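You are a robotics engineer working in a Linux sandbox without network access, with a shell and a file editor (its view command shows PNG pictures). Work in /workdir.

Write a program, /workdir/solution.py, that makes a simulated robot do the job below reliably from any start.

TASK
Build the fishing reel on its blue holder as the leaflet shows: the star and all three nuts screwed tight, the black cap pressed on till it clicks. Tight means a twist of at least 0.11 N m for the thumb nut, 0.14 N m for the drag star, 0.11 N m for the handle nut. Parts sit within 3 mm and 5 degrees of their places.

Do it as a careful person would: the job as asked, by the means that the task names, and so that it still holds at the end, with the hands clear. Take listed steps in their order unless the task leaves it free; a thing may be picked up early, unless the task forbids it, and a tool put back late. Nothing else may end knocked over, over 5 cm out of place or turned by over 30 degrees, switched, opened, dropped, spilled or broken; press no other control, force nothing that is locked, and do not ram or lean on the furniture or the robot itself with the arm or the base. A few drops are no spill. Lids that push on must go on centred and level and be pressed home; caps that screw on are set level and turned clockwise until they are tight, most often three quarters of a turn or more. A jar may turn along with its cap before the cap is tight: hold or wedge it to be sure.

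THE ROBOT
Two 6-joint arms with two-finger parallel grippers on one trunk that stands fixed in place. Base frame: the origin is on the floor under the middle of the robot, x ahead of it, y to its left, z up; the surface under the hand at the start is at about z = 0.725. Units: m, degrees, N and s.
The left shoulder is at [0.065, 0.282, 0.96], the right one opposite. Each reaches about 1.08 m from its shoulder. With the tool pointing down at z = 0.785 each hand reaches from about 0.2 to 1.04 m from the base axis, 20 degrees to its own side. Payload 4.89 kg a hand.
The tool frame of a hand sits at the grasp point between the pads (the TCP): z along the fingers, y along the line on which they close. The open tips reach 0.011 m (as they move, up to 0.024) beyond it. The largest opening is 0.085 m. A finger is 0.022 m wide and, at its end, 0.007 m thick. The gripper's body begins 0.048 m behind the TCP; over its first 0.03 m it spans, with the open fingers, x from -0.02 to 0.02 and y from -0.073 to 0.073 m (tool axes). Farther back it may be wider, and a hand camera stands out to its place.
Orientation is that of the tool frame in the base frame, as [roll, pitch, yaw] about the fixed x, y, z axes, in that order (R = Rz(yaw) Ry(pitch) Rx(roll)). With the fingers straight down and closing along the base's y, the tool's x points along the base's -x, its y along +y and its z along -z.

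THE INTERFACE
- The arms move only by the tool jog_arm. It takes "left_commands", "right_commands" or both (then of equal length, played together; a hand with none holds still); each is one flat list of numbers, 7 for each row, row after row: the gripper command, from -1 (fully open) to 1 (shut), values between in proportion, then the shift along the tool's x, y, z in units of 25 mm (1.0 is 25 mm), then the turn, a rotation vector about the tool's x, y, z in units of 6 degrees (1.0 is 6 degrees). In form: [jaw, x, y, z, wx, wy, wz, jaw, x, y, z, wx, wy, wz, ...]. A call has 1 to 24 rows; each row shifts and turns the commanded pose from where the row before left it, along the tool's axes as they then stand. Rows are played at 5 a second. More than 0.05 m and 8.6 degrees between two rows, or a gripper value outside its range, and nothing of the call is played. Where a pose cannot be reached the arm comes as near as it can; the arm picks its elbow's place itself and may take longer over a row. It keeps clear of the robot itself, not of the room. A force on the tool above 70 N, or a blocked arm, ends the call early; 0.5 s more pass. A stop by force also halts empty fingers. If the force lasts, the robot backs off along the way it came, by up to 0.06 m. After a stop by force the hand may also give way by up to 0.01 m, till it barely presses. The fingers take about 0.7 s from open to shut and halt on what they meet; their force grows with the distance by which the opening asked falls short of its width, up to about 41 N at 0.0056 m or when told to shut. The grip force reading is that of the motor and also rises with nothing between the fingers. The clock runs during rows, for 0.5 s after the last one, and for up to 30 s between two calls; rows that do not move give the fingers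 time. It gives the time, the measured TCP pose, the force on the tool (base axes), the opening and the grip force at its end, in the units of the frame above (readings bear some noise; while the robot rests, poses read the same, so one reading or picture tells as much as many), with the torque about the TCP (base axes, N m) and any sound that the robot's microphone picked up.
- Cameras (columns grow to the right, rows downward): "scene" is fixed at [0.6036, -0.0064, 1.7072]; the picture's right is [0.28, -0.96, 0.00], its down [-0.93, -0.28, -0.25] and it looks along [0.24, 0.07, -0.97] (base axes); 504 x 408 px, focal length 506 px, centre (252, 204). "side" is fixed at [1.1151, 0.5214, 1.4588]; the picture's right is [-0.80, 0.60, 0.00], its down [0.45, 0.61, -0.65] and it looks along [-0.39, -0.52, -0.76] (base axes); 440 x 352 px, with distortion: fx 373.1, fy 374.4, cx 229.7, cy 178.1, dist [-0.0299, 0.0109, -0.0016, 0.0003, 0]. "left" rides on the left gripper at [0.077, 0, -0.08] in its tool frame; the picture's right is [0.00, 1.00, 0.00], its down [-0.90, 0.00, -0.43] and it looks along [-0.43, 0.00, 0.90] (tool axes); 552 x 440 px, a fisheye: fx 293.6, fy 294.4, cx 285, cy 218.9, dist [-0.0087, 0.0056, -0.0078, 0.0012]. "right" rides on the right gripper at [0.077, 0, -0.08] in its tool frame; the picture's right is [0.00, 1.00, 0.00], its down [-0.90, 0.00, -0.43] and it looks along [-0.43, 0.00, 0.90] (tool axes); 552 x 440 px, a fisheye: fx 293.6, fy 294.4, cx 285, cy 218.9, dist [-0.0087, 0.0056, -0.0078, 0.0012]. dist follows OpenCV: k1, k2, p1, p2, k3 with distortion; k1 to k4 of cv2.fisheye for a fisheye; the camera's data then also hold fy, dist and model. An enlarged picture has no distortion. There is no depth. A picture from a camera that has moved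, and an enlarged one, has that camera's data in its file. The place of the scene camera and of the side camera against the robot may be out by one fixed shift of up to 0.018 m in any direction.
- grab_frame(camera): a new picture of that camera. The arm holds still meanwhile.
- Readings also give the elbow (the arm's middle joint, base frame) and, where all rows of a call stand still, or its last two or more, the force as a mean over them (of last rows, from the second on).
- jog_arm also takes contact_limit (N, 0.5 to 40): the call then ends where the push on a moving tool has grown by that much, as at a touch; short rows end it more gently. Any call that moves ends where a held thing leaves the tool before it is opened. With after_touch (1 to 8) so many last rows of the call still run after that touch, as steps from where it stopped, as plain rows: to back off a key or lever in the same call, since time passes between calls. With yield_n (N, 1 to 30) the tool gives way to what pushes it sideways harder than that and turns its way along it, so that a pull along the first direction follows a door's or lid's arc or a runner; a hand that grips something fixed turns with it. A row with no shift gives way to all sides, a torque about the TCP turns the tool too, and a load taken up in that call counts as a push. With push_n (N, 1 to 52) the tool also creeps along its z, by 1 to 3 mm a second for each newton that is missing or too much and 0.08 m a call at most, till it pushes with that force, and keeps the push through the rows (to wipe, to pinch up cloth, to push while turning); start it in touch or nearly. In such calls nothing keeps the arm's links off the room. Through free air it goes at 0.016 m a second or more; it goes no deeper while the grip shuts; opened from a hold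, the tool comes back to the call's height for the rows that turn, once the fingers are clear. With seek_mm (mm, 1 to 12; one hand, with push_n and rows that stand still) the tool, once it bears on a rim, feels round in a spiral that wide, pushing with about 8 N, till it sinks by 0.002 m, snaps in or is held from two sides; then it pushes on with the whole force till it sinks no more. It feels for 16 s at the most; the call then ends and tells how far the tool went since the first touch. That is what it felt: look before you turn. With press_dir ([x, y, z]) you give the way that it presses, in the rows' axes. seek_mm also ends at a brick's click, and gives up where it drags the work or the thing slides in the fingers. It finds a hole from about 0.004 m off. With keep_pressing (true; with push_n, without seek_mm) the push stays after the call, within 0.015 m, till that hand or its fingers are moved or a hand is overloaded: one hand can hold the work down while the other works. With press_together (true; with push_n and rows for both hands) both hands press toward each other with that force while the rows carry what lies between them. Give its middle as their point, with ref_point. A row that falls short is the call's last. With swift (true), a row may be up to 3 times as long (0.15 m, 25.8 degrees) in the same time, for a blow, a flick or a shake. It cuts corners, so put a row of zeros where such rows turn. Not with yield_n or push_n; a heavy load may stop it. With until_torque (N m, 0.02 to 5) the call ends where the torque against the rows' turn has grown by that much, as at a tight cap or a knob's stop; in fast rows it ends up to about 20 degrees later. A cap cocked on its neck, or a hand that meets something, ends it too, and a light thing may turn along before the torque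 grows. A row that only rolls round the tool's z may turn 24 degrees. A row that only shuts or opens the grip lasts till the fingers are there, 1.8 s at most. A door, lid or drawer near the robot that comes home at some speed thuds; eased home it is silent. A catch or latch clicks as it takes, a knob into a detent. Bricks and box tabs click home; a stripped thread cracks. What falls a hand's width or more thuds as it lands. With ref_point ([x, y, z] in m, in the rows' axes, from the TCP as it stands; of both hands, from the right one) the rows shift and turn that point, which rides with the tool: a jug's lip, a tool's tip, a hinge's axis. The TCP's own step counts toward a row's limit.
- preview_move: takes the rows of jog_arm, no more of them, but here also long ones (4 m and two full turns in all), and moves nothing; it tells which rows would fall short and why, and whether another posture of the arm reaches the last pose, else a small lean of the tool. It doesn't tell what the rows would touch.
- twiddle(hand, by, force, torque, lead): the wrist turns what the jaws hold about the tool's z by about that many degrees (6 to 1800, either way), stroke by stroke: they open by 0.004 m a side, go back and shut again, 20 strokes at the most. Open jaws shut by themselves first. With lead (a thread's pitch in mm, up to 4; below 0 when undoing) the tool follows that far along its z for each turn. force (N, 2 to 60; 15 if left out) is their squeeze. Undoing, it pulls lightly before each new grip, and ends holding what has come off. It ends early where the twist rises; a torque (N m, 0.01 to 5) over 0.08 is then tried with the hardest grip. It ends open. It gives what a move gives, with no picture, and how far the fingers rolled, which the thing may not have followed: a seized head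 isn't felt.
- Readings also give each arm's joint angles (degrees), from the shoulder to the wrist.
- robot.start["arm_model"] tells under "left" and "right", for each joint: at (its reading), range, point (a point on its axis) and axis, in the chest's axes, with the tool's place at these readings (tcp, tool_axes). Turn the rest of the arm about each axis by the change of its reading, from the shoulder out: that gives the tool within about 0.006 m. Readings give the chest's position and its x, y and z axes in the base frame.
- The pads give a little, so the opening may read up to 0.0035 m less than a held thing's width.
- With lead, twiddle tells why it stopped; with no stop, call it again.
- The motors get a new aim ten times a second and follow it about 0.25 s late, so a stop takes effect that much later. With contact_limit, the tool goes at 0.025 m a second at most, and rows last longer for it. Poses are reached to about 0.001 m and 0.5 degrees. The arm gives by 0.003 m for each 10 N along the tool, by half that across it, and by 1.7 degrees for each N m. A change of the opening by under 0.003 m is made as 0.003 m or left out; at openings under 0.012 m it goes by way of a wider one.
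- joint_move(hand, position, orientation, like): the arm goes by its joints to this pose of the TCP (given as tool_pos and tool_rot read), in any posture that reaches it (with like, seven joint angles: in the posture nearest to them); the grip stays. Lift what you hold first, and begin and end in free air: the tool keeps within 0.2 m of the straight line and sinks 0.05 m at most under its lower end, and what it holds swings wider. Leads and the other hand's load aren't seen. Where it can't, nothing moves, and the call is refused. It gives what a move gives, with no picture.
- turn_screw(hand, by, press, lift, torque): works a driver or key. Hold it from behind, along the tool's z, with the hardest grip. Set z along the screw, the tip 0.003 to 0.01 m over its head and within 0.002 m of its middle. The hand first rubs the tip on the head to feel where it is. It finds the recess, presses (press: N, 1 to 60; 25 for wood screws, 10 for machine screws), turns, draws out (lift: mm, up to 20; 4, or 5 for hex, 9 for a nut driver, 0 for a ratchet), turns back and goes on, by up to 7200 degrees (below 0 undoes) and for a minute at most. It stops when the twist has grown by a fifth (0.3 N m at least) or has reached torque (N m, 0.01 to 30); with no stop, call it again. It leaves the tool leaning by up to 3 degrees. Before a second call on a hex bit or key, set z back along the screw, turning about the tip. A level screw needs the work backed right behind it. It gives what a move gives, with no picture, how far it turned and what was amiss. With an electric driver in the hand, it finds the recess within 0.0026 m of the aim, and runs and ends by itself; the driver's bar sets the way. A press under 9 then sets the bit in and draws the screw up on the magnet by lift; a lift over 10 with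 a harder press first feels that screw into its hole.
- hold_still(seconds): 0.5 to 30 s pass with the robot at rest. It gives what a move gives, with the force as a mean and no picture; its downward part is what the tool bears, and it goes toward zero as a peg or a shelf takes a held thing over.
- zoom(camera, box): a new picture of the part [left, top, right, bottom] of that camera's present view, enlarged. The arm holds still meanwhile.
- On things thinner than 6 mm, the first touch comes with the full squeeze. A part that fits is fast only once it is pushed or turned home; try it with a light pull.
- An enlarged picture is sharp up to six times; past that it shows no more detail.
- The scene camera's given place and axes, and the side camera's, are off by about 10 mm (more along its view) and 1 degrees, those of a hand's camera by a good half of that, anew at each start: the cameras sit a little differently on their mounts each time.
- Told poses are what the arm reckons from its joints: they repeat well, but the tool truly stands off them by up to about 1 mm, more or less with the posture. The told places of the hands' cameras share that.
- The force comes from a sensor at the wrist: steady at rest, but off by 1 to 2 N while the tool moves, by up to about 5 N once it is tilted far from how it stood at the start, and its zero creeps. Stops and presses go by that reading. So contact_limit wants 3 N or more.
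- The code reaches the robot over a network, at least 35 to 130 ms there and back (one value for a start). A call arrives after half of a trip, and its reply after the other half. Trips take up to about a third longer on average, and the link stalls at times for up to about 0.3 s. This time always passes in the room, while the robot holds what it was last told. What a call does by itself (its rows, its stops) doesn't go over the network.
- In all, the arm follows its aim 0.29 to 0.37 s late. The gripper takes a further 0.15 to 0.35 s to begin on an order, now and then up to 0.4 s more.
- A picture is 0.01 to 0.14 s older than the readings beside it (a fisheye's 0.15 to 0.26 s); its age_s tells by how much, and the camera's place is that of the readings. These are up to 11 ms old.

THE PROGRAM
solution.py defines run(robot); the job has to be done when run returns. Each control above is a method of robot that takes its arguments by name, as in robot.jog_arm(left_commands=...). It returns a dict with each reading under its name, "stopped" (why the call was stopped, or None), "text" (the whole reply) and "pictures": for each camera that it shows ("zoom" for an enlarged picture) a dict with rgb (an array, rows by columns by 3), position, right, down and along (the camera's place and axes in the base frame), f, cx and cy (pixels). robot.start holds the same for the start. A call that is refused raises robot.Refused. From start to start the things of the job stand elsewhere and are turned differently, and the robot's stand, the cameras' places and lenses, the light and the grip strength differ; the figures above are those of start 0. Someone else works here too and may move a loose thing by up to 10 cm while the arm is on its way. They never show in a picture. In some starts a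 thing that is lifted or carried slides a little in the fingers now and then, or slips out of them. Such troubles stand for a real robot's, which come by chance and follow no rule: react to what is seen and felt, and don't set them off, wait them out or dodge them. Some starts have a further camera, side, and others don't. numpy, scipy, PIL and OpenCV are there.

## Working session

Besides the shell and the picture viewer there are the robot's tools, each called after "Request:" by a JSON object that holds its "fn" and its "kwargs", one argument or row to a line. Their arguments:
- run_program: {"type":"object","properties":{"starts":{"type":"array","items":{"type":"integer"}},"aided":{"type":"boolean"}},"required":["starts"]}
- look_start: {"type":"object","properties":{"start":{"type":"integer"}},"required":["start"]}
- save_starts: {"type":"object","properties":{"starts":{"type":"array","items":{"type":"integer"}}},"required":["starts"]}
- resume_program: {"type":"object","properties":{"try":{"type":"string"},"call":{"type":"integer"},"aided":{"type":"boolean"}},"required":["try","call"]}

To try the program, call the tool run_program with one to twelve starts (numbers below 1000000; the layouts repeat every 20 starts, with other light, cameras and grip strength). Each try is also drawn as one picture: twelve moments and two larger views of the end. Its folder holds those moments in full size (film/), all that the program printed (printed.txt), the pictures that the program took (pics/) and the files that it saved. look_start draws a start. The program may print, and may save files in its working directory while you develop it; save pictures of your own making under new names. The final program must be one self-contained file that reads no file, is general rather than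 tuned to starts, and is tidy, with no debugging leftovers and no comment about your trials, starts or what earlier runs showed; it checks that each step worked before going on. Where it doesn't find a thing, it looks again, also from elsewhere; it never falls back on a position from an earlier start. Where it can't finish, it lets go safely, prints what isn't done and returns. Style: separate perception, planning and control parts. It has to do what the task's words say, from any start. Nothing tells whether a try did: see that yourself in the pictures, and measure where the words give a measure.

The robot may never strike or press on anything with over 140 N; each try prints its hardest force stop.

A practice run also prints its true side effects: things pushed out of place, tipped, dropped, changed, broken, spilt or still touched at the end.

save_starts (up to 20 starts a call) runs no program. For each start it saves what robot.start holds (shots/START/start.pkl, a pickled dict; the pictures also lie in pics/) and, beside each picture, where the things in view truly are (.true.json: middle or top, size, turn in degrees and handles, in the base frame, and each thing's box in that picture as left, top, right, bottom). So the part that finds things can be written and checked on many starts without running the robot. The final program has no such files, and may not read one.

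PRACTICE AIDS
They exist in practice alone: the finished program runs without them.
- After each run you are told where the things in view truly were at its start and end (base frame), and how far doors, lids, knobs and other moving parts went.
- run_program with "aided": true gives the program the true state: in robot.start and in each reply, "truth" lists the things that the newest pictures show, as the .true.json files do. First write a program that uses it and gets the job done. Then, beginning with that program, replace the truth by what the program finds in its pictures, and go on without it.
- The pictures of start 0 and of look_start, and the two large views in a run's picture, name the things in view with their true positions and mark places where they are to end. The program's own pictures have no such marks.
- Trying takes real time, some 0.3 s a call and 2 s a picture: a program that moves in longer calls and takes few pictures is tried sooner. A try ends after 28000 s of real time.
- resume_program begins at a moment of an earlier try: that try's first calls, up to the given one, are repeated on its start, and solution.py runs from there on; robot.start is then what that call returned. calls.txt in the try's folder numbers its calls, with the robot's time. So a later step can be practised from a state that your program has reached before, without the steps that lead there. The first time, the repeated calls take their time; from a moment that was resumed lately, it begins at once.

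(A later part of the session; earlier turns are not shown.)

```bash
cd /workdir; cat src/70_job.py dev/harness.py dev/exp4.py dev/exp5.py; ls dev runs
```

```text
# ----------------------------------------------------------------------------
# The job
# ----------------------------------------------------------------------------

SURE = 0.45          # the share of a part's edges that must be seen to believe a fit
GRIPPED = (0.8, 0.8, 0.15, 0.3, 0.3, 2.0)
CARRIED = (0.3, 0.3, 0.3, 0.3, 0.3, 1.0)


class Job:
    def __init__(self, robot):
        self.robot = robot
        self.hands = {side: Hand(robot, side) for side in SIDES}
        self.overhead = Overhead(robot)
        self.bench = None

    # -- getting about

    def go(self, hand, goal):
        hand.travel(goal, hand.skin(), self.bench.relief())

    def park(self, hand):
        home = Pose(tool_axes(0, 0), (430.0, 430.0 * SIDES[hand.side], 1000.0))
        if np.linalg.norm(hand.pose.p - home.p) > 10:
            self.go(hand, home)

    def call(self, side):
        """Takes the other hand out of the way."""
        for other in self.hands.values():
            if other.side != side:
                self.park(other)
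        return self.hands[side]

    def look_twice(self, hand, tool, part, margin):
        views, bench = [], self.bench
        others = [] if part is bench.holder else bench.bodies(part)
        points = np.concatenate([p.body.corners for p in bench.reel]) if part is bench.holder else part.body.corners
        for pose in viewpoints(hand.side, tool, hand.mount, hand.skin(), part.body, others, bench.relief()):
            self.go(hand, pose)
            views.append(hand.look(points, margin))
        return views

    # -- finding things

    def calibrate(self, hand):
        """Finds how the hand's camera sits on its mount, and with it the holder's place."""
        holder, sightings = self.bench.holder.body, []
        guess = holder.pose
        hand.open(85.0)
        for pose in calibration_poses(hand.side, holder.middle):
            self.go(hand, cleared(hand.side, pose, hand.skin(), self.bench.relief(), 25.0))
            view = hand.look(holder.at(guess).corners, (45.0, 18.0, 12.0)[min(len(sightings), 2)])
            support, seen = fit_holder(view, guess if sightings else find_holder(view, guess.p, 130.0))
            if support > SURE:
                sightings.append((view.camera @ hand.mount.inverse(), view.camera.inverse() @ seen))
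                hand.mount, guess, miss = fit_mount(sightings, holder)
        if len(sightings) < 4 or miss > 0.5:
            raise Trouble(f"the {hand.side} camera could not be calibrated")
        return guess

    # -- one part

    def plan(self, part, step, sides=SIDES):
        bench = self.bench
        seat, here = bench.seat(step), bench.relief(part)
        period = 10.0 if step.twist else PERIODS.get(part.kind, 10.0)
        headroom = here.under(part.body.at(seat).pose(part.body.shape.skin)).max() + 14 - seat.p[2]
        found = carries(part.kind, part.body.pose, seat, period, headroom, 2.0 if step.push else 10.0, bench.relief(), here)
        return next((carry for carry in found if carry.side in sides), None)

    def sight(self, hand, step, carry):
        """Measures the reel from where the hand is going to fit the part."""
        views = self.look_twice(hand, (carry.goal @ carry.grasp).raised(step.entry - step.seat + 20), self.bench.holder, 4.0)
        if self.bench.measure_reel(views, step) < 0.3:
            raise Trouble("the holder is not where it was")

    def locate(self, hand, part, tool):
        views = self.look_twice(hand, tool.raised(part.body.shape.height), part, 14.0)
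        support, body = track(views, part.body, self.bench.bodies(part), RESTING, (8, 8, 0))
        if support < SURE:
            raise Lost(f"the {part.kind} is not where it was")
        part.body = body

    def take(self, hand, part, carry):
        """Grips a part and measures the tool's pose in the part's frame."""
        tool = part.body.pose @ carry.grasp
        above = tool.raised(carry.site.top - carry.site.tips + 4)
        hand.open(carry.site.width + PLAY)
        self.go(hand, cleared(hand.side, above, hand.skin(), self.bench.relief()))
        hand.settle(above, 0.3)
        if hand.lower(tool, 6.0) and hand.pose.p[2] > tool.p[2] + 1.5:
            raise Trouble(f"the fingers met something beside the {part.kind}")
        hand.shut_on(carry.site.width)
        view = hand.look(part.body.corners, 8.0)
        part.body = track([view], part.body, self.bench.bodies(part), GRIPPED, (3, 3, 0))[1]
        return part.body.pose.inverse() @ hand.pose

    def check_grasp(self, hand, part, grasp):
        hand.rest()
        body = part.body.at(hand.pose @ grasp.inverse())
        support, part.body = track([hand.look(body.corners, 10.0)], body, self.bench.bodies(part), CARRIED, (1, 1, 10))
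        return part.body.pose.inverse() @ hand.pose

    def bring(self, hand, part, grasp, goal):
        """Lifts a part and carries it to just above whatever stands at its goal."""
        relief = self.bench.relief(part)
        hand.move(hand.aim.raised(18), 12.0)
        skin = np.r_[hand.skin(), grasp.inverse()(part.body.shape.skin)]
        hand.travel(cleared(hand.side, goal @ grasp, skin, relief), skin, relief)
        return self.check_grasp(hand, part, grasp)

    def insert(self, hand, part, step, grasp, goal):
        """Lowers a part on its shaft; returns how far above its seat it stopped."""
        if part.kind not in PERIODS or step.twist:
            goal = placed(*goal.p, part.body.pose.yaw)
        tool, entry = goal @ grasp, step.entry - step.seat + 2.5
        drop = max(0.0, 0.4 - self.bench.relief(part).gap(tool(hand.skin())))
        hand.settle(tool.raised(part.body.pose.p[2] - goal.p[2] - 5))
        if hand.pose.p[2] > tool.p[2] + entry + 8 and not hand.lower(tool.raised(entry + 7), 6.0):
            hand.settle(tool.raised(entry))
        for limit in (6.0, 9.0):
            hand.lower(Pose(hand.aim.R, (*hand.aim.p[:2], tool.p[2] + (drop or -1.5))), limit)
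            if hand.pose.p[2] - tool.p[2] < drop + 1.5:
                break
        part.body = part.body.at(hand.pose @ grasp.inverse())
        return hand.pose.p[2] - tool.p[2], drop

    def let_go(self, hand, part, site):
        hand.open(site.width + PLAY)
        hand.move(cleared(hand.side, hand.aim, hand.skin(), self.bench.relief()), 25.0)
# logging proxy and hooks for practice runs
import sys,time,pickle,os,traceback; sys.path.insert(0,'/workdir/dev')
import reel, numpy as np, cv2
from reel import *
import vis
np.set_printoptions(suppress=True,precision=2,linewidth=200)
LOG=open('log.txt','w'); T0=time.time(); STATE=dict(t=0,n=0)
def log(*a): print(*a,file=LOG,flush=True)
class Proxy:
    def __init__(s,robot): s.r=robot; s.start=robot.start; s.Refused=robot.Refused; s.truth=None
    def __getattr__(s,name):
        def call(**k):
            t=time.time(); r=getattr(s.r,name)(**k); STATE['n']+=1; STATE['t']=r.get('time',STATE['t'])
            if r.get('truth'): s.truth=r['truth']
            if name in('zoom','grab_frame'): log(f"{STATE['n']:4d} {name} {k.get('camera')}"); return r
            side=k.get('hand') or ('left' if 'left_commands' in k else 'right'); rows=k.get(side+'_commands',[])
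            opt={a:(np.round(b,3).tolist() if not isinstance(b,str) else b) for a,b in k.items() if not a.endswith('commands') and a not in('ref_point','press_dir')}
            extra=[l[:150] for l in r['text'].split('\n') if l and not l.startswith(('left','right','time','chest'))]
            g=lambda n:np.array(r[f'{side}_{n}'])
            log(f"{STATE['n']:4d} t{r['time']:.0f} +{time.time()-t:.0f}s {side[0]} {name[:3]}{len(rows)//7} p{(g('tool_pos')*1e3).round(1).tolist()} r{g('tool_rot').tolist()} F{g('wrist_force').tolist()} T{g('wrist_torque').tolist()} w{g('width')*1e3:.1f} g{g('finger_force'):.0f}".replace(', ',' '),opt or '',*extra)
            return r
        return call
_look=reel.Hand.look
def look(s,*a,**k):
    v=_look(s,*a,**k); v.n=STATE['n']; v.side=s.side; v.tool=v.camera@s.mount.inverse(); v.width=s.opening; save(v); return v
reel.Hand.look=look
def save(v):
    os.makedirs('v',exist_ok=True)
    pickle.dump(dict(png=cv2.imencode('.png',v.rgb)[1],f=v.f,centre=v.centre,camera=(v.camera.R,v.camera.p),tool=(v.tool.R,v.tool.p) if hasattr(v,'tool') else None,width=getattr(v,'width',None),side=getattr(v,'side','scene')),open(f'v/{v.n:04d}.pk','wb'))
KIND={id(s):k for k,s in SHAPES.items()}; KIND[id(HOLDER)]='holder'
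_track=reel.track
def track(views,body,others,*a,**k):
    t=time.process_time(); s,b=_track(views,body,others,*a,**k); kind=KIND.get(id(body.shape),'?')
    log(f'     track {kind} views{[v.n for v in views]} s={s:.2f} at {b.pose.p} yaw {b.pose.yaw:.1f} tilt {b.pose.tilt:.1f} moved {b.pose.p-body.pose.p} {angle_between(b.pose,body.pose):.1f} cpu {time.process_time()-t:.1f}')
    os.makedirs('o',exist_ok=True)
    for v in views[-2:]: cv2.imwrite(f'o/{v.n:04d}_{kind.replace(" ","_")}.jpg',vis.draw(v,[b],others,text=''))
    with open('fits.pk','ab') as f: pickle.dump((kind,[v.n for v in views],s,b.pose.R,b.pose.p,[(KIND.get(id(o.shape)),o.pose.R,o.pose.p) for o in others]),f)
    return s,b
reel.track=track
def say(*a,**k):
    print(f"[{STATE['n']} t{STATE['t']:.0f} {time.time()-T0:.0f}s]",*a,flush=True); log('##',*a)
reel.print=say
def guarded(f,robot):
    try: f(Proxy(robot))
    except Exception: traceback.print_exc(file=sys.stdout); traceback.print_exc(file=LOG)
    LOG.flush(); print(' '*2500)
from harness import *
def setup(robot,run='/workdir/runs/013_start6',H=(790,0),done=11):
    st=pickle.load(open('/workdir/shots/6/start.pkl','rb')); robot.start=dict(robot.start,pictures=st['pictures'])
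    robot.start.update({k:v for k,v in robot.hold_still(seconds=0.5).items() if k!='pictures'})
    J=Job(robot); B=J.bench=Bench(Body(BOARD,placed(*H,737)))
    for s,h in J.hands.items(): h.mount=vis.washer_mount(run,s); h.asked=h.opening
    for st_ in LEAFLET[:done]: B.fitted.append(Part(st_.kind,Body(SHAPES[st_.kind],placed(*H,737)@placed(*st_.at,st_.seat))))
    import json
    for k,T,t in vis.truth(json.load(open('/workdir/shots/6/pics/000_scene.true.json'))):
        if k in('thumb nut','cap','star','crank'): B.loose.append(Part(k,Body(SHAPES[k],T)))
    B.loose.append(Part('handle nut',Body(SHAPES['handle nut'],placed(693,-77,737))))
    return J
def put(J,step):
    B=J.bench; part=next(p for p in B.loose if p.kind==step.kind)
    c=J.plan(part,step); say('==',step.kind,c.side,'tilt',round(180-c.grasp.tilt),'cost',round(c.cost,2),'drop',c.drop)
    h=J.call(c.side); h.open(c.site.width+PLAY); J.sight(h,step,c); J.locate(h,part,part.body.pose@c.grasp); c=J.plan(part,step,[h.side])
    g=J.take(h,part,c); say('grasp err',(g.p-c.grasp.p),angle_between(g,c.grasp))
    g=J.bring(h,part,g,c.goal); r=J.insert(h,part,step,g,c.goal); say('in',r)
    return h,part,c,g
def seen(J,h,part,step,rng=12):
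    v=h.look(part.body.corners,12.0); s,part.body=reel.track([v],part.body,J.bench.bodies(part),(0.5,0.5,2,0.3,0.3,10),(1,1,rng)); d=part.body.pose.p-J.bench.seat(step).p
    say('seen',round(s,2),d,'tilt',round(part.body.pose.tilt,1),'yaw',round(part.body.pose.yaw,1)); return d[2]
def screw(J,part,step,site,torques,maxn=14):
    B=J.bench; seat=B.seat(step); st=plan_strokes(site,seat,10,B.relief(part)); say(st.side,st.lean,st.first,st.span)
    h=J.call(st.side); h.open(site.width+PLAY); torques=list(torques); total=0
    for n in range(maxn):
        first=st.first-((st.first-part.body.pose.yaw)%60 if part.kind=='star' else 0); span=st.span-(st.first-first)
        tool=placed(*seat.p)@grasp_at(site,first,st.lean,site.tips); c=seat.p
        if n==0:
            J.go(h,cleared(h.side,tool.raised(8),h.skin(),B.relief())); h.settle(tool)
        else:
            back=(first-(h.aim.yaw+180)+20)%360-20; k=int(abs(back)//(23 if st.lean==0 else 8))+1
            h.play([h.aim.swung(c,back*i/k) for i in range(1,k+1)],about=None if st.lean==0 else h.aim.inverse()(c)); h.aim=h.pose; h.move(tool)
        seen(J,h,part,step); f0=h.force; h.shut_on(site.width); say('shut F',h.force-f0,'w',h.opening)
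        if n==0: h.move(h.aim.raised(-1.5))
        k=int(span//(20 if st.lean==0 else 8))+1; a=h.aim; z0=h.pose.p[2]
        stop=h.play([a.swung(c,-span*i/k) for i in range(1,k+1)],about=None if st.lean==0 else a.inverse()(c),until_torque=torques[0])
        t=(a.yaw-h.pose.yaw+10)%360-10; total+=t; say(f'stroke {n} turned {t:.0f} total {total:.0f} dz {h.pose.p[2]-z0:.1f} F',h.force-f0,'T',h.torque,'STOP' if stop else '')
        while stop and len(torques)>1 and span-t>15:
            torques.pop(0); a=h.aim; k=min(24,int((span-t)//2))
            stop=h.play([a.swung(c,-2*i) for i in range(1,k+1)],about=None if st.lean==0 else a.inverse()(c),until_torque=torques[0]); d=wrap(a.yaw-h.pose.yaw); t+=d
            say('  slow',torques[0],'turned',round(d,1),'T',h.torque,'STOP' if stop else '')
        part.body=part.body.at(part.body.pose.swung(c,-t)); h.open(site.width+PLAY)
        if stop and len(torques)==1: break
    seen(J,h,part,step); J.let_go(h,part,site)
STROKE={'thumb nut':Site(15.8,6.0,13.0),'star':Site(50.0,3.0,9.0),'handle nut':Site(16.0,6.0,15.5)}
def main(robot):
    J=setup(robot); B=J.bench
    for i,step in enumerate(LEAFLET[11:]):
        h,part,c,g=put(J,step)
        if step.push:
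            for f in (12,24,36,50):
                h.play([h.aim]*6,push_n=f,press_dir=(h.aim.R.T@-UP).tolist()); say('press',f,(h.pose@g.inverse()).p-c.goal.p,h.force,h.clicked)
                if h.clicked: break
        J.let_go(h,part,c.site); B.loose.remove(part); B.fitted.append(part); seen(J,h,part,step)
        if step.twist: screw(J,part,step,STROKE[step.kind],[0.08,0.15,0.25] if i!=1 else [0.08,0.15,0.25,0.4,0.6])
    J.park(h)
def run(robot): guarded(main,robot)
from harness import *
_fh=reel.fit_holder
def fh(view,rough):
    t=time.process_time(); s,p=_fh(view,rough); say('holder',view.n,round(s,2),p.p-rough.p,round(p.tilt,1),round(p.yaw,1),'cpu',round(time.process_time()-t,1)); return s,p
reel.fit_holder=fh
def main(robot):
    J=Job(robot); H=find_holder(J.overhead.view(J.overhead.lens),np.array([800,0]),400); B=J.bench=Bench(Body(BOARD,H))
    for h in J.hands.values(): J.park(h)
    v=J.overhead.scan(H(at_height(rectangle(-215,190,-410,410),0))); v.n=STATE['n']; save(v); say('scan',v.n,v.rgb.shape)
    tr=vis.truth(robot.truth or robot.start['truth']); g=robot.grab_frame(camera='scene'); tr=vis.truth(g['truth']); pickle.dump([(k,T.R,T.p,t) for k,T,t in tr],open('truth.pk','wb'))
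    B.loose=[Part(k,Body(SHAPES[k],T)) for k,T,_ in tr]
    for side in SIDES:
        h=J.call(side); P=J.calibrate(h); d=CAMERA_MOUNT.inverse()@h.mount; B.move_reel(P)
        say('mount',side,d.p,Rotation.from_matrix(d.R).as_rotvec(degrees=True),'H',P.p,round(P.yaw,2),round(P.tilt,2)); pickle.dump((h.mount.R,h.mount.p,P.R,P.p),open(f'mount_{side}.pk','wb'))
        J.bench.loose.append(Part('x',Body(Shape([rod(9,0,20)]),placed(0,0,0)))); J.bench.loose.pop()
        for p in B.loose:
            if p.kind in(('spool','plate','ratchet','gear','sleeve','pinion') if side=='left' else ('cover','star','crank','cap','thumb nut')) or (p.kind.endswith('washer') and 100<p.body.pose.p[1]-P.p[1]<230 and side=='left'):
                o=[(c+l/20,g,st) for l in LEANS for st in SITES[p.kind] for c,g in grasps(side,st,l,p.body.pose,B.relief())[:1]]
                if o:
                    c,g,st=min(o,key=lambda a:a[0]); h.open(st.width+PLAY)
                    try: J.locate(h,p,p.body.pose@g)
                    except Trouble as e: say('fail',p.kind,e)
    h=J.call('right'); A=Pose(tool_axes(20,0),(740,-60,930)); J.go(h,A); h.rest()
    for ax in range(5):
        out=[]; k=0
        for d in [1]*7+[-1]*12+[1]*5:
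            k+=d; T=A.shifted(np.eye(3)[ax]*0.25*k) if ax<3 else A.swung(A.p,0.12*k,np.eye(3)[ax-3]); h.play([T]); 
            e=np.r_[h.pose.p-A.p,Rotation.from_matrix(h.pose.R@A.R.T).as_rotvec(degrees=True)]; out.append(e[:5])
        log('axis',ax); log(np.array(out).T.round(1))
def run(robot): guarded(main,robot)
dev:
__pycache__
build.sh
cal1.py
ctl0.py
dims.py
ed.py
exp1.py
exp2.py
exp3.py
exp4.py
exp5.py
exp6.py
explib.py
harness.py
mont.py
reel.py
t_survey.py
tri0.py
vis.py

runs:
002_start0
003_start0
004_start0
005_start0
006_start0
007_start0
008_start0
008_start1
009_start18
009_start9
010_start9
011_start12
011_start13
011_start18
011_start19
011_start4
011_start6
011_start9
012_start12
012_start13
012_start18
012_start19
012_start4
012_start6
012_start9
013_start12
013_start18
013_start19
013_start4
013_start6
013_start9
015_start6
016_start126
016_start20
016_start21
016_start23
016_start25
016_start27
016_start28
016_start31
016_start34
016_start36
017_start126
017_start20
```

```bash
cd /workdir; cat dev/vis.py dev/t_survey.py dev/exp6.py dev/ed.py; ls runs/016_start20 runs/016_start20/v | head -30; ls start0/pics
```

```text
import sys,pickle,glob,os,time; sys.path.insert(0,'/workdir/dev')
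from reel import *
np.set_printoptions(suppress=True,precision=2,linewidth=200)
NAME={'braid spool':'spool','drive plate':'plate','pinion':'pinion','ratchet wheel':'ratchet','main gear':'gear','carbon washer':'carbon washer','steel washer':'steel washer','spacer sleeve':'sleeve','side cover':'cover','crank handle':'crank','thumb nut':'thumb nut','spool cap':'cap','drag star':'star'}
def load(f):
    d=pickle.load(open(f if f.endswith('.pkl') else f+'.pkl','rb')); p=d['pic']
    C=np.array([p['right'],p['down'],p['along']]).T; u,_,vt=np.linalg.svd(C); d['tool']=Pose(u@vt@CAMERA_MOUNT.R.T,d['p']); d['name']=f; return d
def view(d,M=CAMERA_MOUNT):
    p=d['pic']; return View(p['rgb'],p['f'],(p['cx'],p['cy']),d['tool']@M,[fingers_in_view(d['tool'],d['width'])])
def truth(tr):
    tr=tr['things'] if isinstance(tr,dict) else tr or []; out=[]
    for t in tr:
        k=NAME[t['name']]; T=placed(t['centre'][0]*1e3,t['centre'][1]*1e3,t['foot_top_z'][0]*1e3,t['yaw']+90)
        if k in('plate','cover'): T=T@placed(0,3.5,0)
        out.append((k,T,t))
    return out
def draw(v,bodies,others=(),size=552,crop=None,up=1,col=(0,255,0),text=''):
    im=np.ascontiguousarray(v.rgb[...,::-1]); o=np.zeros(2)
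    if crop is not None:
        c=v.project(crop[0]); h=crop[1]*v.scale(crop[0])/2; s=size/(2*h); o=c-h
    else: s=size/max(im.shape[:2])
    im=cv2.warpAffine(im,np.array([[s,0,-o[0]*s],[0,s,-o[1]*s]]),(size,size),flags=cv2.INTER_CUBIC)
    for b in bodies:
        c=Contour(v,b,[x for x in list(others)+list(bodies) if x is not b])
        for u in (c.pixels-o)*s: cv2.circle(im,(int(u[0]*16),int(u[1]*16)),14,col,-1,cv2.LINE_AA,4)
    im=np.ascontiguousarray(im[::-1,::-1]); cv2.putText(im,text,(3,14),0,0.5,(0,255,255),1); return im
def sheet(ims,cols,f='/workdir/tmp/m.png'):
    ims=list(ims)+[np.zeros_like(ims[0])]*(-len(ims)%cols)
    cv2.imwrite(f,np.vstack([np.hstack(ims[i:i+cols]) for i in range(0,len(ims),cols)]))
def delta(q): return CAMERA_MOUNT@Pose(Rotation.from_rotvec(q[3:6]/1e3).as_matrix(),q[:3])
def washer_mount(run,side,verbose=False):
    f=f'{run}/mount_{side}.pk'
    if os.path.exists(f) and not verbose: return delta(pickle.load(open(f,'rb')))
    ds=[load(f'{run}/c_{side}_{i}') for i in range(5)]
    W=min((T for k,T,_ in truth(ds[0]['truth']) if k=='carbon washer'),key=lambda T:T.p[1]).p; W=np.array([*np.round(W[:2]/2)*2,745.0])
    q=np.zeros(6)
    for it in range(2):
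        obs=[]
        for d in ds:
            v=view(d,delta(q)); b=Body(SHAPES['carbon washer'],placed(*W))
            if it==0: s,b=search([v],b,[],np.c_[grid(14,14,step=0.5),np.zeros(57*57)]); s,b=refine([v],b,[],[5,5,5,.01,.01,.01],slack=1.5)
            s,b=refine([v],b,[],[5,5,5,.01,.01,.01]); obs.append((d,v.camera.inverse()(b.pose.p),s))
        def res(x):
            r=[x[:3]/8,x[3:6]/15,(x[6:]-W)/[2,2,0.5]]
            for d,c,s in obs:
                e=(d['tool']@delta(x)).inverse()(x[6:])-c; n=unit(c); r+=[(e-n*(e@n))/0.2,[e@n/0.8]]
            return np.concatenate(r)
        o=least_squares(res,np.r_[q,W]); q=o.x[:6]
    if verbose: print(run[-8:],side,q,'W',o.x[6:]-W,'rms',np.sqrt(np.mean(o.fun[9:]**2)).round(2),np.array([s for _,_,s in obs]))
    pickle.dump(q,open(f,'wb')); return delta(q)
def loadv(f):
    d=pickle.load(open(f,'rb')); rgb=cv2.imdecode(d['png'],1); cam=Pose(*d['camera'])
    hand=[fingers_in_view(Pose(*d['tool']),d['width'])] if d['tool'] is not None else []
    v=View(rgb,d['f'],d['centre'],cam,hand,valid=np.uint8(rgb.any(2)) if d['side']=='scene' else None); v.n=int(os.path.basename(f)[:4]); v.side=d['side']
    if hand: v.tool=Pose(*d['tool'])
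    return v
def scan016(s):
    run=f'/workdir/runs/016_start{s}'; v=loadv(sorted(glob.glob(run+'/v/*.pk'))[0]); tr=[(k,Pose(R,p),t) for k,R,p,t in pickle.load(open(run+'/truth.pk','rb'))]
    H=pickle.load(open(run+'/mount_left.pk','rb'))[3]; return v,tr,placed(*(np.round((H[:2]-(790,0))/50)*50+(790,0)),737)
S016=(20,21,23,25,27,28,31,34,36,126)
import sys; sys.path.insert(0,'/workdir/dev')
from vis import *
ims=[]
for s in map(int,sys.argv[1:]):
    v,tr,H=scan016(s); t=time.process_time(); board=Body(BOARD,H); sc,v.camera=fit_camera(v,board); t1=time.process_time()
    S=Survey(v,board); B=Bench(H); t2=time.process_time()
    B.loose=S.find([st.kind for st in LEAFLET],B.ground,[B.holder.body,B.nest],False); t3=time.process_time(); B.lay_ground(S.clutter(B.bodies())); B.pegs=S.pegs(B.bodies()+[B.nest])
    print(s,'cam',round(sc,2),'found',len(B.loose),'pegs',len(B.pegs),'cpu',np.round([t1-t,t2-t1,t3-t2,time.process_time()-t3],1))
    o=[]
    for p in B.loose:
        T=[T for k,T,_ in tr if k==p.kind]
        T=min(T,key=lambda T:np.linalg.norm(T.p-p.body.pose.p)) if T else p.body.pose; e=np.linalg.norm((T.p-p.body.pose.p)[:2]); dy=wrap(T.yaw-p.body.pose.yaw,PERIODS.get(p.kind,1e-3))
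        if p.score<0.42 or e>1.8 or abs(dy)>2 or p.kind=='crank' or p.body.pose.tilt>1.5: o.append(f'{p.kind[:6]} {p.score:.2f}'+(f' !e{e:.1f} y{dy:.0f}' if e>1.8 or abs(dy)>2 else '')+(f' tilt{p.body.pose.tilt:.0f}' if p.body.pose.tilt>1.5 else ''))
    print('   ',' | '.join(o))
    im=top_view(v,H,(-220,-420),(200,420),1.0)[0][...,::-1].copy(); i,j=np.int32(H.p[:2]-(220,420)-Relief.ORIGIN); h=B.relief().heights[i:i+420,j:j+840]
    e=cv2.Canny(np.uint8(h>738)*255,50,100)>0; im[e]=(0,0,255); ims.append(im[::-1,::-1])
sheet(ims,2)
from harness import *
def main(robot):
    J=Job(robot); H=find_holder(J.overhead.view(J.overhead.lens),np.array([800,0]),400); B=J.bench=Bench(Body(BOARD,H))
    h=J.call('right'); A=Pose(tool_axes(20,0),(740,-60,930)); J.go(h,A); h.rest(); rng=np.random.default_rng(1)
    def err(T): return np.r_[h.pose.p-T.p,Rotation.from_matrix(h.pose.R@T.R.T).as_rotvec(degrees=True)]
    for name in ('one','slow','roll','rollslow','limit','rolllimit','long'):
        E=[];F=[]
        for i in range(14):
            T=Pose(Rotation.from_rotvec(rng.uniform(-.7,.7,3),degrees=True).as_matrix()@A.R,A.p+rng.uniform(-1.5,1.5,3))
            r=6 if 'roll' in name else 0; n=4 if 'slow' in name else 1; up=24 if name=='long' else 8
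            P=[T.raised(up*t).swung(T.p,r*t) for t in np.r_[1,1,np.arange(n-1,-1,-1)/n]]
            h.play(P,**({'contact_limit':6.0} if 'limit' in name else {})); E.append(err(T)); h.play([T]); F.append(err(T))
        E=np.array(E);F=np.array(F); say(name,'mean',E.mean(0),'sd',E.std(0),'| rested mean',F.mean(0),'sd',F.std(0)); log(F.T)
def run(robot): guarded(main,robot)
def sub(f,a,b):
    f='/workdir/src/'+f; s=open(f).read(); assert s.count(a)==1,(f,a[:60],s.count(a)); open(f,'w').write(s.replace(a,b))
def between(f,a,z,b):
    f='/workdir/src/'+f; s=open(f).read(); assert s.count(a)==1,(f,a[:60],s.count(a)); i=s.index(a); j=s.index(z,i+1) if z else len(s); open(f,'w').write(s[:i]+b+s[j:])
runs/016_start20:
calls.txt
film
film.png
fits.pk
log.txt
mount_left.pk
mount_right.pk
o
pics
printed.txt
solution.py
truth.pk
v

runs/016_start20/v:
0017.pk
0022.pk
0025.pk
0028.pk
0031.pk
0034.pk
0036.pk
0038.pk
0042.pk
0045.pk
0048.pk
0050.pk
0054.pk
0056.pk
000_left.json
000_left.png
000_right.json
000_right.png
000_scene.json
000_scene.png
000_side.json
000_side.png
```

View /workdir/start0/pics/000_scene.png

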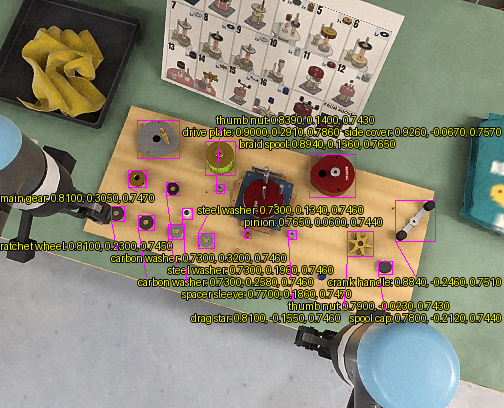

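```bash
cd /workdir; grep -v '^ *$' runs/015_start6/printed.txt | cut -c1-170 | head -80; grep -n "push_n" runs/015_start6/log.txt | cut -c1-260 | head
```

```text
[1 t294 412s] == thumb nut left tilt 0 cost 0.06 drop 0.0
[24 t326 442s] grasp err [ 0.24 -0.01  0.09] 0.4519603204571528
[35 t340 480s] in (np.float64(9.158210461818271), 0.0)
[39 t343 488s] seen 0.82 [0.01 0.22 5.56] tilt 0.4 yaw -80.2
[39 t343 488s] left 0 140 320.0
[48 t356 500s] seen 0.84 [-0.57 -0.03  5.58] tilt 0.5 yaw -80.2
[49 t357 508s] shut F [0.  0.5 0.8] w 15.9
[51 t362 559s] stroke 0 turned 320 total 320 dz -0.7 F [ 2.3 -0.3  2.8] T [ 0.05 -0.1   0.02] 
[56 t369 573s] seen 0.84 [0.22 0.49 4.82] tilt 0.5 yaw -40.1
[57 t370 581s] shut F [0.1 1.1 0.2] w 15.9
[58 t376 629s] stroke 1 turned 320 total 640 dz -0.5 F [0.4 0.1 0.5] T [0. 0. 0.] 
[63 t383 643s] seen 0.85 [-0.13  0.53  3.83] tilt 0.5 yaw -0.4
[64 t385 651s] shut F [-0.2  0.1  0.5] w 15.7
[65 t389 697s] stroke 2 turned 320 total 960 dz -0.6 F [ 3.1 -0.6  0.4] T [-0.04 -0.07  0.03] 
[70 t395 710s] seen 0.85 [-0.09  0.57  2.92] tilt 0.4 yaw 38.5
[71 t397 721s] shut F [ 0.1  0.7 -0.1] w 14.8
[72 t402 783s] stroke 3 turned 320 total 1280 dz -0.5 F [-0.3  0.3 -2. ] T [-0.01 -0.11 -0.01] 
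[77 t410 793s] seen 0.84 [-0.48  0.32  2.45] tilt 0.4 yaw 77.8
[78 t411 800s] shut F [ 0.  -0.1 -0.1] w 14.8
[79 t418 873s] stroke 4 turned 320 total 1600 dz -0.7 F [-0.1  0.3 -1.8] T [-0.06 -0.1  -0.01] 
[84 t425 887s] seen 0.84 [-0.14  0.37  1.72] tilt 0.3 yaw 117.5
[85 t426 894s] shut F [ 0.1  0.6 -0.2] w 15.100000000000001
[86 t433 967s] stroke 5 turned 320 total 1920 dz -0.4 F [-0.7  0.3 -2.9] T [-0.12 -0.1  -0.02] 
[91 t440 980s] seen 0.82 [-0.31  0.35  1.26] tilt 0.3 yaw 156.6
[92 t442 988s] shut F [0.9 1.5 0.1] w 15.100000000000001
[93 t446 1026s] stroke 6 turned 256 total 2176 dz -0.7 F [-0.9  0.3  0.6] T [-0.02 -0.04 -0.07] STOP
[94 t448 1048s]   slow 0.15 turned 7.3 T [ 0.06  0.02 -0.08] STOP
[95 t451 1076s]   slow 0.25 turned 13.3 T [ 0.01  0.   -0.1 ] STOP
[97 t452 1084s] seen 0.77 [-0.4  -0.45  0.76] tilt 0.2 yaw -119.2
[99 t454 1086s] == thumb nut left tilt 0 cost 0.1 drop 0.0
[120 t480 1115s] grasp err [ 0.02 -0.17 -0.1 ] 0.15387868308248673
[132 t495 1150s] in (np.float64(9.769424787812227), 0.0)
[136 t498 1159s] seen 0.81 [0.13 0.34 5.77] tilt 0.0 yaw 40.6
[136 t498 1159s] left 0 140 320.0
[145 t510 1169s] seen 0.86 [-0.41  0.33  6.34] tilt 0.0 yaw 39.5
[146 t512 1175s] shut F [-0.2  0.1  0.5] w 15.9
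[148 t518 1224s] stroke 0 turned 320 total 320 dz -0.9 F [-0.1 -0.6  2.6] T [ 0.07 -0.02  0.02] 
[153 t524 1248s] seen 0.86 [-0.64  0.31  5.62] tilt 0.0 yaw 79.8
[154 t526 1256s] shut F [ 1.6  1.5 -0.6] w 15.7
[155 t531 1308s] stroke 1 turned 320 total 641 dz -0.6 F [ 2.8  1.3 -0.1] T [-0.06 -0.05  0.02] 
[160 t537 1318s] seen 0.86 [-0.35  0.18  4.43] tilt 0.1 yaw 119.8
[161 t539 1325s] shut F [-0.1 -0.1  0.1] w 15.7
[162 t544 1375s] stroke 2 turned 320 total 961 dz -0.6 F [-0.8 -0.4 -2.9] T [-0.01 -0.02  0.02] 
[167 t551 1394s] seen 0.86 [-0.2   0.19  3.67] tilt 0.1 yaw 159.6
[168 t552 1402s] shut F [ 0.8  0.3 -0.2] w 14.8
[169 t557 1447s] stroke 3 turned 321 total 1281 dz -0.7 F [3.2 0.1 0.5] T [ 0.01 -0.18  0.03] 
[174 t563 1467s] seen 0.85 [-0.34  0.03  3.28] tilt 0.1 yaw -161.0
[175 t565 1475s] shut F [ 0.3  0.1 -0.1] w 14.8
[176 t571 1539s] stroke 4 turned 320 total 1601 dz -1.0 F [-0.5 -0.1 -1.5] T [-0.03 -0.01 -0.01] 
[181 t579 1553s] seen 0.86 [-0.46 -0.1   2.44] tilt 0.1 yaw -120.7
[182 t580 1560s] shut F [ 0.6  0.3 -0.3] w 15.100000000000001
[183 t584 1606s] stroke 5 turned 320 total 1921 dz -0.7 F [-0.2  1.6  0.1] T [-0.18 -0.01 -0.02] 
[188 t591 1625s] seen 0.84 [-0.19  0.04  1.89] tilt 0.1 yaw -81.6
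[189 t592 1633s] shut F [0.1 0.  0. ] w 15.100000000000001
[190 t597 1681s] stroke 6 turned 243 total 2165 dz -0.5 F [-0.1  0.3  0.5] T [-0.04 -0.05 -0.07] STOP
[191 t600 1710s]   slow 0.15 turned 8.5 T [-0.01  0.   -0.11] STOP
[192 t604 1756s]   slow 0.25 turned 16.2 T [-0.12 -0.14 -0.08] STOP
[193 t612 1820s]   slow 0.4 turned 47.4 T [-0.07 -0.05  0.  ] 
[198 t618 1838s] seen 0.83 [-0.19  0.14  1.23] tilt 0.1 yaw -36.8
[199 t620 1845s] shut F [0.  0.1 0.2] w 15.100000000000001
[200 t626 1899s] stroke 7 turned 320 total 2485 dz -0.5 F [ 0.5  0.  -0.7] T [0.05 0.06 0.06] 
[205 t632 1914s] seen 0.84 [-0.32  0.21  1.11] tilt 0.0 yaw 3.2
[206 t634 1921s] shut F [0.7 1.6 0.5] w 15.100000000000001
[207 t641 1980s] stroke 8 turned 320 total 2805 dz -0.5 F [-0.6  0.5  0.5] T [-0.09 -0.1   0.02] 
[212 t648 2005s] seen 0.84 [-0.54  0.02  0.94] tilt 0.0 yaw 42.4
[213 t649 2013s] shut F [0.7 0.6 0.1] w 15.7
[214 t656 2081s] stroke 9 turned 320 total 3125 dz -0.5 F [ 0.1  0.8 -0.7] T [-0.04  0.09  0.  ] 
[219 t662 2103s] seen 0.84 [-0.23  0.18  0.97] tilt 0.1 yaw 82.8
[220 t664 2111s] shut F [-1.5 -1.5 -0.1] w 15.7
[221 t670 2163s] stroke 10 turned 320 total 3445 dz -0.4 F [-0.4  0.3  1. ] T [-0.12 -0.14 -0.01] 
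[226 t677 2178s] seen 0.85 [-0.39  0.16  1.12] tilt 0.1 yaw 122.6
[227 t678 2185s] shut F [-0.1 -0.1 -0.1] w 15.7
[228 t685 2234s] stroke 11 turned 320 total 3765 dz -0.7 F [-0.4 -0.2  0.7] T [-0.02  0.08 -0.09] 
[233 t691 2253s] seen 0.84 [-0.5   0.11  1.11] tilt 0.1 yaw 162.0
[234 t693 2259s] shut F [0.1 0.2 0.2] w 15.7
[235 t700 2329s] stroke 12 turned 320 total 4085 dz -0.2 F [ 0.5 -0.5 -1. ] T [ 0.07 -0.01 -0.13] 
[240 t707 2348s] seen 0.83 [-0.4   0.13  1.13] tilt 0.1 yaw -158.6
[241 t709 2356s] shut F [1.7 0.7 0. ] w 15.7
[242 t716 2416s] stroke 13 turned 320 total 4405 dz -0.4 F [-1.3 -0.6 -0.1] T [-0.07 -0.11 -0.06] 
[244 t718 2423s] seen 0.84 [-0.6  -0.09  0.92] tilt 0.1 yaw -118.3
409: 289 t779 +15s r jog6 p[789.3 -4.5 876.4] r[-179.8 24.2 -110.5] F[-2.1 -1.6 11.7] T[0.34 -0.02 0.0] w24.1 g34 {'push_n': 12}
411: 290 t781 +16s r jog6 p[789.2 -4.5 876.1] r[-179.6 24.5 -110.4] F[-4.0 -1.9 23.7] T[0.37 0.06 0.03] w24.1 g34 {'push_n': 24}
413: 291 t783 +20s r jog6 p[789.0 -4.7 875.0] r[-179.6 25.0 -110.3] F[-6.2 -1.3 35.9] T[0.52 0.1 0.0] w24.1 g34 {'push_n': 36} heard: snap
415: 292 t784 +22s r jog6 p[788.8 -5.0 868.3] r[-179.5 25.2 -110.2] F[-6.8 -0.9 49.1] T[0.39 0.23 -0.04] w24.1 g34 {'push_n': 50}
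```

```bash
cd /workdir; grep -n "until_torque" -B6 runs/015_start6/log.txt | cut -c1-230 | sed -n '9,24p;48,66p'; grep -h "contact_limit" runs/015_start6/log.txt | cut -c1-330 | head -8
```

```text
69-  55 t369 +1s l jog1 p[757.8 5.3 871.5] r[-180.0 -0.2 -40.1] F[-0.4 -0.1 -0.1] T[0.01 -0.06 0.0] w24.9 g0 
70-  56 zoom left
71-     track thumb nut views[56] s=0.84 at [757.58   5.58 846.17] yaw -40.1 tilt 0.5 moved [ 0.64  0.89 -0.76] 0.3 cpu 0.1
72-## seen 0.84 [0.22 0.49 4.82] tilt 0.5 yaw -40.1
73-  57 t370 +9s l jog1 p[757.8 5.4 871.4] r[179.8 0.2 -40.1] F[-0.3 1.0 0.1] T[0.03 -0.11 0.01] w15.9 g34 
74-## shut F [0.1 1.1 0.2] w 15.9
75:  58 t376 +48s l jog17 p[757.4 5.2 870.9] r[-179.9 0.1 0.0] F[0.0 0.0 0.4] T[0.0 0.0 0.0] w15.7 g34 {'until_torque': 0.08}
--
80-  62 t383 +1s l jog1 p[757.6 5.2 872.3] r[179.9 -0.1 -40.1] F[0.0 0.1 0.0] T[-0.02 -0.02 0.0] w24.9 g0 
81-  63 zoom left
82-     track thumb nut views[63] s=0.85 at [757.23   5.61 845.17] yaw -0.4 tilt 0.5 moved [ 0.02  0.01 -1.  ] 0.4 cpu 0.1
83-## seen 0.85 [-0.13  0.53  3.83] tilt 0.5 yaw -0.4
84-  64 t385 +9s l jog1 p[757.6 5.2 872.3] r[-179.8 0.2 -40.0] F[-0.2 0.2 0.5] T[0.03 -0.04 0.02] w15.7 g34 
85-## shut F [-0.2  0.1  0.5] w 15.7
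86:  65 t389 +46s l jog17 p[757.5 5.3 871.7] r[179.9 -0.2 -0.2] F[3.1 -0.5 0.4] T[-0.04 -0.07 0.03] w15.7 g34 {'until_torque': 0.08}
--
--
124-  90 t440 +1s l jog1 p[756.9 4.6 872.7] r[-179.5 0.0 -40.0] F[0.5 -0.4 0.0] T[0.05 0.06 0.01] w25.2 g0 
125-  91 zoom left
126-     track thumb nut views[91] s=0.82 at [757.05   5.43 842.61] yaw 156.6 tilt 0.3 moved [ 0.04  0.15 -0.46] 0.9 cpu 0.1
127-## seen 0.82 [-0.31  0.35  1.26] tilt 0.3 yaw 156.6
128-  92 t442 +8s l jog1 p[757.1 4.9 872.8] r[-179.4 0.0 -40.0] F[1.4 1.1 0.1] T[0.08 0.04 0.01] w15.1 g34 
129-## shut F [0.9 1.5 0.1] w 15.100000000000001
130:  93 t446 +38s l jog17 p[757.0 4.9 872.1] r[179.8 -0.1 64.3] F[-0.4 -0.1 0.6] T[-0.02 -0.04 -0.07] w14.8 g34 {'until_torque': 0.08} stopped in row 16 (left hand): the torque grew by the amount asked; the commanded pose is now 
131-## stroke 6 turned 256 total 2176 dz -0.7 F [-0.9  0.3  0.6] T [-0.02 -0.04 -0.07] STOP
132:  94 t448 +22s l jog24 p[756.9 4.9 872.1] r[179.8 -0.2 57.0] F[0.0 0.0 0.5] T[0.06 0.02 -0.08] w14.8 g34 {'until_torque': 0.15} stopped in row 5 (left hand): the torque grew by the amount asked; the commanded pose is now the m
133-##   slow 0.15 turned 7.3 T [ 0.06  0.02 -0.08] STOP
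134:  95 t451 +28s l jog24 p[757.0 5.0 872.1] r[179.8 -0.2 43.7] F[0.1 -0.3 0.6] T[0.01 0.0 -0.1] w14.8 g33 {'until_torque': 0.25} stopped in row 8 (left hand): the torque grew by the amount asked; the commanded pose is now the me
--
197- 145 zoom left
198-     track thumb nut views[145] s=0.86 at [824.15   5.34 847.25] yaw 39.5 tilt 0.0 moved [-0.53 -0.01  0.58] 1.1 cpu 0.1
199-## seen 0.86 [-0.41  0.33  6.34] tilt 0.0 yaw 39.5
200- 146 t512 +6s l jog1 p[824.2 5.2 871.4] r[-179.8 0.0 -40.1] F[0.1 0.0 0.8] T[0.02 -0.04 0.0] w15.9 g34 
201-## shut F [-0.2  0.1  0.5] w 15.9
202- 147 t513 +6s l jog1 p[824.2 5.2 871.4] r[-179.8 0.0 -40.1] F[-0.4 0.0 3.0] T[0.03 -0.07 0.0] w15.9 g34 
  22 t325 +1s l jog3 p[723.6 112.5 763.7] r[179.8 -0.5 161.9] F[-0.3 0.3 -0.6] T[-0.05 -0.05 0.02] w25.2 g0 {'contact_limit': 6.0}
  34 t338 +7s l jog4 p[757.1 4.6 877.5] r[179.8 0.0 160.1] F[0.7 0.1 0.4] T[0.07 0.04 0.02] w15.1 g34 {'contact_limit': 6.0} stopped in row 4 (left hand): the force on the tool changed by as much as was asked; the commanded pose now lies on the row's line, as far along as th
  35 t340 +14s l jog3 p[757.3 4.6 877.7] r[179.8 0.1 160.1] F[0.1 0.6 0.5] T[-0.09 0.0 -0.01] w14.8 g34 {'contact_limit': 9.0} stopped in row 3 (left hand): the force on the tool changed by as much as was asked; the commanded pose now lies on the row's line, as far along as th
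 118 t479 +1s l jog3 p[698.4 -116.1 763.3] r[-179.9 0.0 145.0] F[0.0 0.3 0.4] T[-0.06 -0.03 0.01] w24.9 g0 {'contact_limit': 6.0}
 131 t493 +6s l jog4 p[825.0 4.8 877.7] r[-179.9 0.1 160.4] F[-0.6 0.9 0.9] T[-0.12 -0.09 0.02] w15.1 g34 {'contact_limit': 6.0} stopped in row 4 (left hand): the force on the tool changed by as much as was asked; the commanded pose now lies on the row's line, as far along as th
 132 t495 +11s l jog3 p[825.0 4.8 877.7] r[-179.9 0.1 160.4] F[-0.4 0.5 0.7] T[-0.07 -0.08 0.02] w15.1 g34 {'contact_limit': 9.0} stopped in row 3 (left hand): the force on the tool changed by as much as was asked; the commanded pose now lies on the row's line, as far along as th
 268 t754 +1s r jog3 p[764.7 -301.9 769.3] r[-180.0 23.8 -178.5] F[0.1 -1.0 -0.3] T[0.13 -0.08 0.03] w32.8 g0 {'contact_limit': 6.0}
 281 t770 +1s r jog2 p[788.0 -6.0 896.2] r[-179.7 24.6 -110.5] F[-0.2 -1.1 -1.1] T[0.25 -0.14 -0.06] w24.1 g34 {'contact_limit': 6.0}
```

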